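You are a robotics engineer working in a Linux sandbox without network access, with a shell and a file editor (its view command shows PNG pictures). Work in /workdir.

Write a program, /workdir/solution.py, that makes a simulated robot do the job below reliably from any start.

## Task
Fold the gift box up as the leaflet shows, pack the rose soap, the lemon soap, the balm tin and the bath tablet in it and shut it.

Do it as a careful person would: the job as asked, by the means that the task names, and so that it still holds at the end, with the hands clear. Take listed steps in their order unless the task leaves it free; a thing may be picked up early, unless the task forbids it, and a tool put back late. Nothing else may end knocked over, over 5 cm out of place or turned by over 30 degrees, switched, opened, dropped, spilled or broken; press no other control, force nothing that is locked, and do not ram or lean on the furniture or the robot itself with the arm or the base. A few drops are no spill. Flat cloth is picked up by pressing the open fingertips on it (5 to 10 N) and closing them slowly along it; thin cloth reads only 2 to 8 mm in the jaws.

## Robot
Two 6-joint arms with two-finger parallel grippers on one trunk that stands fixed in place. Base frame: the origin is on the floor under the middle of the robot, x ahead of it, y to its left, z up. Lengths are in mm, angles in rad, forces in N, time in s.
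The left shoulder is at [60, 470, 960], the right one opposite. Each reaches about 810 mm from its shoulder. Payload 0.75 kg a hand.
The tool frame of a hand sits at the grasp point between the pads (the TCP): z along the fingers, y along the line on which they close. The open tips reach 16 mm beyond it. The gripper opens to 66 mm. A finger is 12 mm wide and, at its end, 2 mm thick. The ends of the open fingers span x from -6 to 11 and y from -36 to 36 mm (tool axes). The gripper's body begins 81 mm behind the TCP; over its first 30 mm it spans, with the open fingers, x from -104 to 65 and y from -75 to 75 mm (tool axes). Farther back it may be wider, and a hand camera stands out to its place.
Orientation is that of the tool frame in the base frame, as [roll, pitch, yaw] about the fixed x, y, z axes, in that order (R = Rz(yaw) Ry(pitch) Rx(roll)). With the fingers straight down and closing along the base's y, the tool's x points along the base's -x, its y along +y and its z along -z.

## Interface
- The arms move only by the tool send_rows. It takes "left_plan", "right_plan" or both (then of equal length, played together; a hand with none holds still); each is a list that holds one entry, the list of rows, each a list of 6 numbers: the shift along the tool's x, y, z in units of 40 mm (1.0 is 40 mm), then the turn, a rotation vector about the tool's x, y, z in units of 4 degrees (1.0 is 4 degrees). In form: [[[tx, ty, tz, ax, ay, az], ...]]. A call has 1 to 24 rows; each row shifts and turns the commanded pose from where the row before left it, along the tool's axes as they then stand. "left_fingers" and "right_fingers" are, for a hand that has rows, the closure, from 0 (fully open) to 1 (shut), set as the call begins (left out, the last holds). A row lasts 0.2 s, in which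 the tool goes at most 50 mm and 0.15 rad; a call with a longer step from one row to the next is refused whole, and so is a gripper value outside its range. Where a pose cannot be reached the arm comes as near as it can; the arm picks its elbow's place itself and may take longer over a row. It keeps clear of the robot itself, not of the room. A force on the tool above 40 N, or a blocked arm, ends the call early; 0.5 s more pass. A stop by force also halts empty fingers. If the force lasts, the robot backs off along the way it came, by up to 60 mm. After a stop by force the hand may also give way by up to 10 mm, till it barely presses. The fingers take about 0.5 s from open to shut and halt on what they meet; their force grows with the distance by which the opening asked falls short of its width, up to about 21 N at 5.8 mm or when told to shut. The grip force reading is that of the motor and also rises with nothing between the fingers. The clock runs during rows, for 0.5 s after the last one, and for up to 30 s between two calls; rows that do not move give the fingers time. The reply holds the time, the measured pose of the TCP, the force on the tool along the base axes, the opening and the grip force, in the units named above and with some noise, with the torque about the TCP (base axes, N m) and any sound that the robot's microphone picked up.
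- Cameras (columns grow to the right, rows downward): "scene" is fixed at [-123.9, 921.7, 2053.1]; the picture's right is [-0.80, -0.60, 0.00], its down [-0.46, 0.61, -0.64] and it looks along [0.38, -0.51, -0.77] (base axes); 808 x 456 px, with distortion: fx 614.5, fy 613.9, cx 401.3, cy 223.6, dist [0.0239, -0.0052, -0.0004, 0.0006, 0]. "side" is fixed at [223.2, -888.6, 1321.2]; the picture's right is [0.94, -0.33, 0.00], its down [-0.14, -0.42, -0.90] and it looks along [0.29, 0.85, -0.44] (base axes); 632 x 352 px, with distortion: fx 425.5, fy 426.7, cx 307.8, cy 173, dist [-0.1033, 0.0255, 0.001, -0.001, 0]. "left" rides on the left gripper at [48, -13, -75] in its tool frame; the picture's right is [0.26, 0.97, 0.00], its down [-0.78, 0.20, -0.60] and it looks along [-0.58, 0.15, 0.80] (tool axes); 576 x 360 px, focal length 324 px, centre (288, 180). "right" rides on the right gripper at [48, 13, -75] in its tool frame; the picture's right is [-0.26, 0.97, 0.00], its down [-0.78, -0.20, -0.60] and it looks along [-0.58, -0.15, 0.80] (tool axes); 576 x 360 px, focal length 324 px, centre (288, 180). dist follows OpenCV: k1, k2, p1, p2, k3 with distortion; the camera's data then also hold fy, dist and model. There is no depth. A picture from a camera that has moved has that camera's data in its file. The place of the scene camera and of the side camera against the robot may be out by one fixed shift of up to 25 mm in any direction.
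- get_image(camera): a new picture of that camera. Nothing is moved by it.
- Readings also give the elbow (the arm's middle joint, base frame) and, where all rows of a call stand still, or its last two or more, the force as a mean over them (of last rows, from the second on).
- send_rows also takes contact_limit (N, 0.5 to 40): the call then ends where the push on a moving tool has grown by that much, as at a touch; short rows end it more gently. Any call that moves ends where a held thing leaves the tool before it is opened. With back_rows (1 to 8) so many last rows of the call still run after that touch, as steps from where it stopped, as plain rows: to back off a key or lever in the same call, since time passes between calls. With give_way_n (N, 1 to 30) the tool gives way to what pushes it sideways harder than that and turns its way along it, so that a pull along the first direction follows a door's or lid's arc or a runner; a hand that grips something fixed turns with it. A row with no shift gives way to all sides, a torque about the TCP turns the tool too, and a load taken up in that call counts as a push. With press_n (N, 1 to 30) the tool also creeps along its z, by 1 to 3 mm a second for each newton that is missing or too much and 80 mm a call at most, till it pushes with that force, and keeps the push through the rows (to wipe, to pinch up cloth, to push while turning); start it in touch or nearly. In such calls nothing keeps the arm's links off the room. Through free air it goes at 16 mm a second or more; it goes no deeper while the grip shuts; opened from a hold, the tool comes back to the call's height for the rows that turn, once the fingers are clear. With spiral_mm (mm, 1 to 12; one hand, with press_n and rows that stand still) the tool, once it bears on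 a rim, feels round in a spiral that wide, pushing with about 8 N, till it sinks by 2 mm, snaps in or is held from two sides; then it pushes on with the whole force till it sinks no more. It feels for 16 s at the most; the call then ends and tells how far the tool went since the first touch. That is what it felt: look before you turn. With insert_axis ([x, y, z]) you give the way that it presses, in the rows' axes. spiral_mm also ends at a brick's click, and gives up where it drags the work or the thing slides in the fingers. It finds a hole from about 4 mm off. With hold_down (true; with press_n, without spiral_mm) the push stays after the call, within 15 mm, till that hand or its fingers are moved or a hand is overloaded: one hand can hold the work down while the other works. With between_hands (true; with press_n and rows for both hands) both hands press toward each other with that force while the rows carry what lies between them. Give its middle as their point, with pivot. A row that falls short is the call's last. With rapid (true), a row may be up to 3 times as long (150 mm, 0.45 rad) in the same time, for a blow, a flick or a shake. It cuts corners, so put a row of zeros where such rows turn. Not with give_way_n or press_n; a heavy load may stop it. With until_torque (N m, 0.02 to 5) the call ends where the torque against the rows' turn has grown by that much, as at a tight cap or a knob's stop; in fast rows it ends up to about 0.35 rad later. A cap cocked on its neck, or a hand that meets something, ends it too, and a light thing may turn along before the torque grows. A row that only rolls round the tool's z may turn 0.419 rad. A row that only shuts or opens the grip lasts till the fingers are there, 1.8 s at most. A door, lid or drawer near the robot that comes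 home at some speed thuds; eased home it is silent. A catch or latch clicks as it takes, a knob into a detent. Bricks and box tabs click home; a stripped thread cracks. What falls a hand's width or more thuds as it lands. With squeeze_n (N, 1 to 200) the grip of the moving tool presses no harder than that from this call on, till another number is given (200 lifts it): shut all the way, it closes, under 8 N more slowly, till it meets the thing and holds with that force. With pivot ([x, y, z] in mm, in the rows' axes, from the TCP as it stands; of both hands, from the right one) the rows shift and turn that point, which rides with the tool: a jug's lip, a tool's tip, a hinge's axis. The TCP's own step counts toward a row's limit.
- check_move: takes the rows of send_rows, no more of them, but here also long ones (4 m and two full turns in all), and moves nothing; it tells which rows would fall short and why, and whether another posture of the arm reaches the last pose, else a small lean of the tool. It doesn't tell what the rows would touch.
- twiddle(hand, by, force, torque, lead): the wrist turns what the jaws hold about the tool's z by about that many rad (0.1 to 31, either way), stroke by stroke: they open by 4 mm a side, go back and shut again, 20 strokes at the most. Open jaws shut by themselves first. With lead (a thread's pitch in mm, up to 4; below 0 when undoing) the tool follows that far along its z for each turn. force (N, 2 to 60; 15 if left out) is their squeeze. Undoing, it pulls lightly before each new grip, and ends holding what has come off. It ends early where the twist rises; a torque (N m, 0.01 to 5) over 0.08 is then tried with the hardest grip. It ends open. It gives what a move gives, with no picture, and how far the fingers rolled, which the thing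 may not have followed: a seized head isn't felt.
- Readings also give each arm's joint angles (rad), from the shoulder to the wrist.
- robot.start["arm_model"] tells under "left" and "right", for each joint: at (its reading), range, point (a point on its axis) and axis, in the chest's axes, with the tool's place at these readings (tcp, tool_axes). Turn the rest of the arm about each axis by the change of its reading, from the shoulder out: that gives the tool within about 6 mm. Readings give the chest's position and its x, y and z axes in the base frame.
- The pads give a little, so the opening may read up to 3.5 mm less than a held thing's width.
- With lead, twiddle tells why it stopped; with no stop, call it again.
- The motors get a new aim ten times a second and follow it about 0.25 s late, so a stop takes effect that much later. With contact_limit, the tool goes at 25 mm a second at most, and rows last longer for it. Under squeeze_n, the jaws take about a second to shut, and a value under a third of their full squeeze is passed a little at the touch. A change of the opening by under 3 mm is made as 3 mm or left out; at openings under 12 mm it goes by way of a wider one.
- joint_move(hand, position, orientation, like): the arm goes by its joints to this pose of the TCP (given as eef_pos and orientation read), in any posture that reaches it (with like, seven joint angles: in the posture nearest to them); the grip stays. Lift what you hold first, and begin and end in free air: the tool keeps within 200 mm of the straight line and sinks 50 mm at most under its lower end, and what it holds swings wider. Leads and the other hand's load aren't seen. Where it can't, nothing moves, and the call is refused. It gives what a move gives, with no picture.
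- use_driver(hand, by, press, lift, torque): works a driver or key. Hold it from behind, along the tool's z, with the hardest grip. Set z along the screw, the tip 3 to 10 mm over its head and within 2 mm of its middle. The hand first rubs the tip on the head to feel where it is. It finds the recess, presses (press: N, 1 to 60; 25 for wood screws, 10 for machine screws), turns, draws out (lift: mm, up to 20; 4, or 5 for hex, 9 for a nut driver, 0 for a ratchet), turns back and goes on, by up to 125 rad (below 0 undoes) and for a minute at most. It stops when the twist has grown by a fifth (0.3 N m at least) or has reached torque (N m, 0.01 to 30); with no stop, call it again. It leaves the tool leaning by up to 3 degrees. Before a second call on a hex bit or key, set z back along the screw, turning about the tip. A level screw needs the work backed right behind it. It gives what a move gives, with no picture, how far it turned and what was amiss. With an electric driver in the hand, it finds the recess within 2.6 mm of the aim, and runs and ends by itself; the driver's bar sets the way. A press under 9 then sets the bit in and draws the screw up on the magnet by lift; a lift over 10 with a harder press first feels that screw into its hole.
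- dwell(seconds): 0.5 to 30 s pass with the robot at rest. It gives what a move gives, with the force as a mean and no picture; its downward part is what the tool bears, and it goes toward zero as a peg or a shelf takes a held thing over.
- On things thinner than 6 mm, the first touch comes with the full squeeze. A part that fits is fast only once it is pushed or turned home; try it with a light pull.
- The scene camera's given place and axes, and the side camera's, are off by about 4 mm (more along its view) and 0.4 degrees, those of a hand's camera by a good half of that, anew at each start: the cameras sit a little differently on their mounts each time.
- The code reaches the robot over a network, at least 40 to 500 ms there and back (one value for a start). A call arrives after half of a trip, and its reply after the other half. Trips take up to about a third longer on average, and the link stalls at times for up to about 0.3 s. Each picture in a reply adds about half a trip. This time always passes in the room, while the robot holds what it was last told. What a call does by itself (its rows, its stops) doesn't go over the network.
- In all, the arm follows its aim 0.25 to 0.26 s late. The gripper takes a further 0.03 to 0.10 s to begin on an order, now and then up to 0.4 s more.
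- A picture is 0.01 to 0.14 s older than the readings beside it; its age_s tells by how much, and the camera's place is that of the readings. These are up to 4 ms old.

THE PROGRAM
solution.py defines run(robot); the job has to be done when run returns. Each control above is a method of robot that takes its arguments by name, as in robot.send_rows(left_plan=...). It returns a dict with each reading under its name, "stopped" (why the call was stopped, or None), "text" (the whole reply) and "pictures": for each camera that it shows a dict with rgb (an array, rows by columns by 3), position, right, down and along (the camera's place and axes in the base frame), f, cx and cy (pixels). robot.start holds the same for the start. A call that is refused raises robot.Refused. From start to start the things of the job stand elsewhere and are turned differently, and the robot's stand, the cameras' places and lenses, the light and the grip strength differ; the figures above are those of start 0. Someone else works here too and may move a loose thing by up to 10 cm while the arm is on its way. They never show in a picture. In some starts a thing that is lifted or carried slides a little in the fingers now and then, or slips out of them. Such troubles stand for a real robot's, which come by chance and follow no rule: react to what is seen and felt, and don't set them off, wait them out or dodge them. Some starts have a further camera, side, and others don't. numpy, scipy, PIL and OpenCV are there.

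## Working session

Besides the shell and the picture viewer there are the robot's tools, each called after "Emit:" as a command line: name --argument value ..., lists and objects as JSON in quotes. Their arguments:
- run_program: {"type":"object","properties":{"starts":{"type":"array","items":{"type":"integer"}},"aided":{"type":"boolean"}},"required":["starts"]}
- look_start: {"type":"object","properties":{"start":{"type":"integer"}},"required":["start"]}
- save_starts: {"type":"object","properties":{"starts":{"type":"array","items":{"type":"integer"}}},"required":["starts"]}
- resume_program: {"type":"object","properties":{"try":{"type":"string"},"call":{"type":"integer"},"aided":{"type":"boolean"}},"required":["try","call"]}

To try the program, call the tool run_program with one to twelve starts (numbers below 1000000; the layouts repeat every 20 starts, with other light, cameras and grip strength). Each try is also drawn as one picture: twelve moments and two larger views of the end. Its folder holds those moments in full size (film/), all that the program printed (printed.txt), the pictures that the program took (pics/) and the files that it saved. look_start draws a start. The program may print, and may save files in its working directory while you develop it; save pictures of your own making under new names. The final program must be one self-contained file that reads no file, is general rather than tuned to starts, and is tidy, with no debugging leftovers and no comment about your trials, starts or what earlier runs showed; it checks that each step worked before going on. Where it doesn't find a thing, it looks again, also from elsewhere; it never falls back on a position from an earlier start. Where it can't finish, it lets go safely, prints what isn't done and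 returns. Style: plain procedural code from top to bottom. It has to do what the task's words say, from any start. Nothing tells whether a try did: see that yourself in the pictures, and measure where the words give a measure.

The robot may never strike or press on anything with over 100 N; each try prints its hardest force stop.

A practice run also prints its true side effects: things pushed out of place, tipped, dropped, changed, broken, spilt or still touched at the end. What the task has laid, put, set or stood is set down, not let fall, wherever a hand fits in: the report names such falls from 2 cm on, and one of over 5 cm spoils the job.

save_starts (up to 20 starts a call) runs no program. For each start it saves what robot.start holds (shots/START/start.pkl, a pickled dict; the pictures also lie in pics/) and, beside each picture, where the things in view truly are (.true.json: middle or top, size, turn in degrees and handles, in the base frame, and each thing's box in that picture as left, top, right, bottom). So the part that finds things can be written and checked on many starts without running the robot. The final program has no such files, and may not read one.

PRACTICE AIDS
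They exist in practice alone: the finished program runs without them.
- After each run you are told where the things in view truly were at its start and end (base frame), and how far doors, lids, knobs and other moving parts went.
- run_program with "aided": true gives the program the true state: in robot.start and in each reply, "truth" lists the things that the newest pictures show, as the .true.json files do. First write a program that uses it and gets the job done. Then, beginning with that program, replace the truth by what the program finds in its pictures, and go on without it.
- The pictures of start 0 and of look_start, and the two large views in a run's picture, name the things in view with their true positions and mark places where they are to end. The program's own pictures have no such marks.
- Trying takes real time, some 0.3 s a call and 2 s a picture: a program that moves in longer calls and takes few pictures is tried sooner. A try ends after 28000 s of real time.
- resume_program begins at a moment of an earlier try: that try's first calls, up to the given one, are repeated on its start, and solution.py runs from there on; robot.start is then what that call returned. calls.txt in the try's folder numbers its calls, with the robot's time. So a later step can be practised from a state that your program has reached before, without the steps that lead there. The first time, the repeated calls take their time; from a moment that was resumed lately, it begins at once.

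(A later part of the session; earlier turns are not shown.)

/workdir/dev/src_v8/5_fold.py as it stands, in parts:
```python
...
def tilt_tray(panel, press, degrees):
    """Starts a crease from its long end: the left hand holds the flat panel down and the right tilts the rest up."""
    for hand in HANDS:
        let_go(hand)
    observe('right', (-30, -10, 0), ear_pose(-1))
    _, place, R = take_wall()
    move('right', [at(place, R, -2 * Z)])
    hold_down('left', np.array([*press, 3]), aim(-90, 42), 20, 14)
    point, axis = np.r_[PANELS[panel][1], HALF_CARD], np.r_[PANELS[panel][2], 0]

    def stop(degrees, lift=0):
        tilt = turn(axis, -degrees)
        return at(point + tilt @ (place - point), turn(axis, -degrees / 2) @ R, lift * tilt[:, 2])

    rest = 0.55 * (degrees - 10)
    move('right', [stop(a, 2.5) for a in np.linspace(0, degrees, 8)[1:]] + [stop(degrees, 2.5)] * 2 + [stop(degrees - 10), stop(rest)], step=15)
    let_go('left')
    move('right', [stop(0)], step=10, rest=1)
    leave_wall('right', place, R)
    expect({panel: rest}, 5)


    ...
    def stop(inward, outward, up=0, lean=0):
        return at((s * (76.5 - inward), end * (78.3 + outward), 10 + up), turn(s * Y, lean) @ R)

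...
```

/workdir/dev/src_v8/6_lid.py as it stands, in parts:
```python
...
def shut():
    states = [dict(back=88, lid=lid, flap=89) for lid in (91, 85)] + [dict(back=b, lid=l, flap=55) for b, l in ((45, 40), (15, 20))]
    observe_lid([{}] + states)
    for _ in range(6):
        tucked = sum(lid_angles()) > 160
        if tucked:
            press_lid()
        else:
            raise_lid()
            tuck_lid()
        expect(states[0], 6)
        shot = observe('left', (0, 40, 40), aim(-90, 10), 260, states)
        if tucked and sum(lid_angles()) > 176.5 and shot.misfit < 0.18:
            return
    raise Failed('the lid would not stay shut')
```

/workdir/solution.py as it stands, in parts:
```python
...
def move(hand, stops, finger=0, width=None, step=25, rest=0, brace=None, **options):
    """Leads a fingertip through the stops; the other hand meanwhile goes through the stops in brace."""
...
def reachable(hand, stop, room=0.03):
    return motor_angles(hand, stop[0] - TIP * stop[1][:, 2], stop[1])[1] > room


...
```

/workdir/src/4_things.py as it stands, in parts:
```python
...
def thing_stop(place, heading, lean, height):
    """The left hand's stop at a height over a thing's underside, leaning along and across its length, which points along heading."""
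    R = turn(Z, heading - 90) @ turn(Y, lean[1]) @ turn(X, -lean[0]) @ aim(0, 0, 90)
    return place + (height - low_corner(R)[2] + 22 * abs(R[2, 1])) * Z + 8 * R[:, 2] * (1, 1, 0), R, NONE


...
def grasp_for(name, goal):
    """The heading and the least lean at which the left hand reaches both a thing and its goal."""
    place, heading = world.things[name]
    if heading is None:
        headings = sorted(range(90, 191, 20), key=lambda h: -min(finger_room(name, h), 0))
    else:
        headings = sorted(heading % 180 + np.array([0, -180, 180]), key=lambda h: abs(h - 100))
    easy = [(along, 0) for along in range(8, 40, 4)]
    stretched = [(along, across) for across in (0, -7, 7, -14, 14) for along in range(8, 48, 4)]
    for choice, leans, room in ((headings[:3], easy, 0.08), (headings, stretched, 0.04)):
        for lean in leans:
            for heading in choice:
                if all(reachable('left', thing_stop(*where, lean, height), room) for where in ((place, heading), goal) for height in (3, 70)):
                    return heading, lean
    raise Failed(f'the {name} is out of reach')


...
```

Emit:
resume_program --try "142_start138" --call 356 --aided true

```text
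start 138: the program ran to its end; ended at 908 s after 57 calls; force stops 0; side effects: none; picture: runs/146_start138/film.png
truly, at the start (base frame, mm): gift box middle [397.0, -53.0, 839.0], turned 172.0 degrees; rose soap middle [425.0, 254.0, 847.0], turned -86.0 degrees; gift box inside top [397.0, -55.0, 841.0], turned 172.0 degrees; lemon soap middle [360.0, 174.0, 847.0], turned -72.0 degrees; balm tin middle [441.0, 183.0, 847.0], turned -8.0 degrees; bath tablet middle [340.0, 270.0, 847.0], turned -29.0 degrees; gift box right side middle [300.0, -39.0, 839.0], turned to 0.0 degrees (shut 90.0, open 0.0); gift box right front ear middle [314.0, 65.0, 839.0], turned to -0.0 degrees (shut 90.0, open 0.0); gift box right back ear middle [286.0, -141.0, 839.0], turned to 0.0 degrees (shut 90.0, open 0.0); gift box front wall middle [411.0, 49.0, 839.0], turned to -0.0 degrees (shut 90.0, open 0.0); gift box back wall middle [383.0, -155.0, 839.0], turned to -0.0 degrees (shut 90.0, open 0.0); gift box wall top middle [414.0, 74.0, 839.0], turned to 0.0 degrees (shut 90.0, open 0.0); gift box inner wall middle [418.0, 98.0, 839.0], turned to 0.0 degrees (shut 90.0, open 0.0); gift box left side middle [494.0, -66.0, 839.0], turned to 0.0 degrees (shut 90.0, open 0.0); gift box right lid wing middle [281.0, -243.0, 839.0], turned to 0.0 degrees (shut 90.0, open 0.0); gift box left front ear middle [508.0, 38.0, 839.0], turned to -0.0 degrees (shut 90.0, open 0.0)
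truly, at the end (base frame, mm): gift box middle [386.0, 54.0, 839.0], turned 180.0 degrees; rose soap middle [415.0, 21.0, 850.0], turned -91.0 degrees; gift box inside top [386.0, 52.0, 841.0], turned 180.0 degrees; lemon soap middle [356.0, 25.0, 850.0], turned -91.0 degrees; balm tin middle [354.0, 79.0, 850.0], turned -139.0 degrees; bath tablet middle [418.0, 79.0, 850.0], turned -28.0 degrees; gift box right side middle [309.0, 55.0, 861.0], turned to 88.9 degrees (shut 90.0, open 0.0); gift box wall top middle [386.0, 133.0, 883.0], turned to 87.8 degrees (shut 90.0, open 0.0); gift box right front ear middle [337.0, 133.0, 862.0], turned to 89.5 degrees (shut 90.0, open 0.0); gift box right back ear middle [333.0, -26.0, 861.0], turned to 84.4 degrees (shut 90.0, open 0.0); gift box inner wall middle [386.0, 129.0, 862.0], turned to 91.3 degrees (shut 90.0, open 0.0); gift box front wall middle [386.0, 136.0, 861.0], turned to 89.3 degrees (shut 90.0, open 0.0); gift box back wall middle [385.0, -47.0, 848.0], turned to 22.6 degrees (shut 90.0, open 0.0); gift box left front ear middle [436.0, 132.0, 862.0], turned to 89.5 degrees (shut 90.0, open 0.0); gift box left side middle [463.0, 54.0, 861.0], turned to 88.8 degrees (shut 90.0, open 0.0); gift box right lid wing middle [314.0, -116.0, 921.0], turned to 91.8 degrees (shut 90.0, open 0.0)
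truly, parts that move: gift box right side turns from 90 (shut) to 0 (open) degrees: 0 at the start, 0 to 157.7 on the way, 88.9 at the end; gift box right front ear turns from 90 (shut) to 0 (open) degrees: -0 at the start, -68.5 to 165.4 on the way, 89.5 at the end; gift box right back ear turns from 90 (shut) to 0 (open) degrees: 0 at the start, -63.4 to 164.7 on the way, 84.4 at the end; gift box front wall turns from 90 (shut) to 0 (open) degrees: -0 at the start, -0 to 89.9 on the way, 89.3 at the end; gift box back wall turns from 90 (shut) to 0 (open) degrees: -0 at the start, -1.4 to 71.6 on the way, 22.6 at the end; gift box wall top turns from 90 (shut) to 0 (open) degrees: 0 at the start, 0 to 116.6 on the way, 87.8 at the end; gift box inner wall turns from 90 (shut) to 0 (open) degrees: 0 at the start, 0 to 106.7 on the way, 91.3 at the end; gift box left side turns from 90 (shut) to 0 (open) degrees: 0 at the start, 0 to 158.1 on the way, 88.8 at the end
```

```bash
cd /workdir && grep -v '^[0-9]* [lr]\[' runs/146_start138/out.txt | cut -c1-130 | sed -n '6,40p'; cat src/*.py > solution.py && python3 -m py_compile solution.py && cp solution.py dev/clean_v8.py && rm -rf dev/src_v8 && cp -r src dev/src_v8 && diff dev/clean_v7.py solution.py | grep -c '^>' ; awk '{ if (length($0)>140) print FILENAME": "FNR": "length($0) }' src/*.py; python3 -m pyflakes solution.py 2>&1 | head
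```

```text
-- find_things 200
   standing? 1 balm tin None [359.0, 348.0, 847.0]
   standing? 1 balm tin None [359.0, 348.0, 847.0]
   standing? 1 balm tin None [359.0, 348.0, 847.0]
   standing? 1 balm tin None [359.0, 348.0, 847.0]
   standing? 1 balm tin None [359.0, 348.0, 847.0]
   standing? 1 balm tin None [359.0, 348.0, 847.0]
   rose soap [423.    3.  838.1] -91 [423.0, 3.0, 850.0] -91.0
   lemon soap [365.    8.  838.1] -90 [365.0, 8.0, 850.0] -90.0
   balm tin [351.6 347.5 838.1] None [359.0, 348.0, 847.0] -138.0
   bath tablet [340.  270.  838.1] None [340.0, 270.0, 847.0] -29.0
51 grip l 0->9.2 box(394,38 y0 t2)
53 grip l 44->43.7 box(387,51 y-1 t0) inner=91
56 LOOK left n1 hits90 0.56 m0.10 s[-181] [380.2  51.5 838.1  -0.3] top=84/88 inner=95/91 nbe=89/84
58 LOOK left n1 hits156 0.75 m0.10 s[-157] [379.7  51.7 838.1  -0.3] top=84/88 inner=95/91
-- pick balm tin
-- lay_flat balm tin [351.6 347.5 838.1]
   standing? 4 balm tin None [359.0, 348.0, 847.0]
-> False [359.0, 348.0, 847.0]
72 grip l 0->39.7
74 grip l 56->55.6 box(384,53 y0 t0)
77 LOOK left n1 hits148 0.77 m0.13 s[-208] [377.1  53.3 838.1   0.9] top=84/88 inner=95/91
-- pick bath tablet
   standing? 1 bath tablet None [340.0, 270.0, 847.0]
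81 grip l 0->40.2
83 grip l 56->56.2 box(386,54 y0 t0)
86 LOOK left n2 hits157 0.80 m0.14 s[-217, -219] [378.2  54.4 838.1  -0. ] top=84/88 inner=95/91
## 11@86:pp
== checkpoint 12 call 86
   rose soap [423.    3.  838.1] -91 [415.0, 21.0, 850.0] -91.0
   lemon soap [365.    8.  838.1] -90 [356.0, 25.0, 850.0] -91.0
   balm tin [349.8  77.8 841.1] None [354.0, 79.0, 850.0] -139.0
   bath tablet [406.7  79.8 841.1] None [418.0, 79.0, 850.0] -28.0
## END t908 back 23 lid 19 flap 51 {'top': 88, 'inner': 91, 'flap': 51, 'lid': 19, 'nbe': 84, 'back': 23}
43
src/4_things.py: 193: 142
src/5_fold.py: 141: 144
src/6_lid.py: 209: 142
python3.13: No module named pyflakes
```

```bash
cd /workdir && python3 - <<'E'
def rep(p,a,b):
    s=open(p).read();assert s.count(a)==1,a;open(p,'w').write(s.replace(a,b))
rep('src/4_things.py','''                if all(reachable('left', thing_stop(*where, lean, height), room) for where in ((place, heading), goal) for height in (3, 70)):
''','''                stops = [thing_stop(*where, lean, height) for where in ((place, heading), goal) for height in (3, 70)]
                if all(reachable('left', stop, room) for stop in stops):
''')
rep('src/5_fold.py','''    move('right', [stop(a, 2.5) for a in np.linspace(0, degrees, 8)[1:]] + [stop(degrees, 2.5)] * 2 + [stop(degrees - 10), stop(rest)], step=15)
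''','''    move('right', [stop(a, 2.5) for a in np.linspace(0, degrees, 8)[1:]] + [stop(degrees, 2.5)] * 2 + [stop(degrees - 10), stop(rest)],
         step=15)
''')
rep('src/6_lid.py','''    states = [dict(back=88, lid=lid, flap=89) for lid in (91, 85)] + [dict(back=b, lid=l, flap=55) for b, l in ((45, 40), (15, 20))]
''','''    states = [dict(back=back, lid=lid, flap=flap) for back, lid, flap in ((88, 91, 89), (88, 85, 89), (45, 40, 55), (15, 20, 55))]
''')
E
awk '{ if (length($0)>140) print FILENAME": "FNR": "$0 }' src/*.py; cat src/*.py > solution.py && python3 -m py_compile solution.py && cp solution.py dev/clean_v8.py && rm -rf dev/src_v8 && cp -r src dev/src_v8; python3 /tmp/r1.py | tail -2 | head -1; python3 dev/t_reach.py shut flap; grep -nE "open\(|pickle|truth|print\(" solution.py
```

```text
src/6_lid.py: 209:     move('right', [push_stop(90, 57, 0, 60, 15), at((0, -105, 70), aim(90, 60, 0)), at((0, -100, 34), aim(90, 60, 0))] + backstop(0), step=10)
0.00325
shut 25 207: mid 0.18 worst 0.15 (-1, -1, -1) bad 0 | 257: mid 0.18 worst 0.15 (-1, -1, -1) bad 0 | 357: mid 0.18 worst -0.07 (1, -1, -1) bad 2
flap 21 207: mid 0.12 worst -0.13 (-1, 1, -1) bad 4 | 257: mid 0.15 worst -0.02 (-1, 1, -1) bad 1 | 357: mid 0.16 worst -0.02 (1, 1, -1) bad 0
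1783:            print(f'Stopped, since {trouble}. Not done:', ', '.join(name for name, *_ in STEPS[number:]))
1786:    print('The box is folded, packed and shut.')
```

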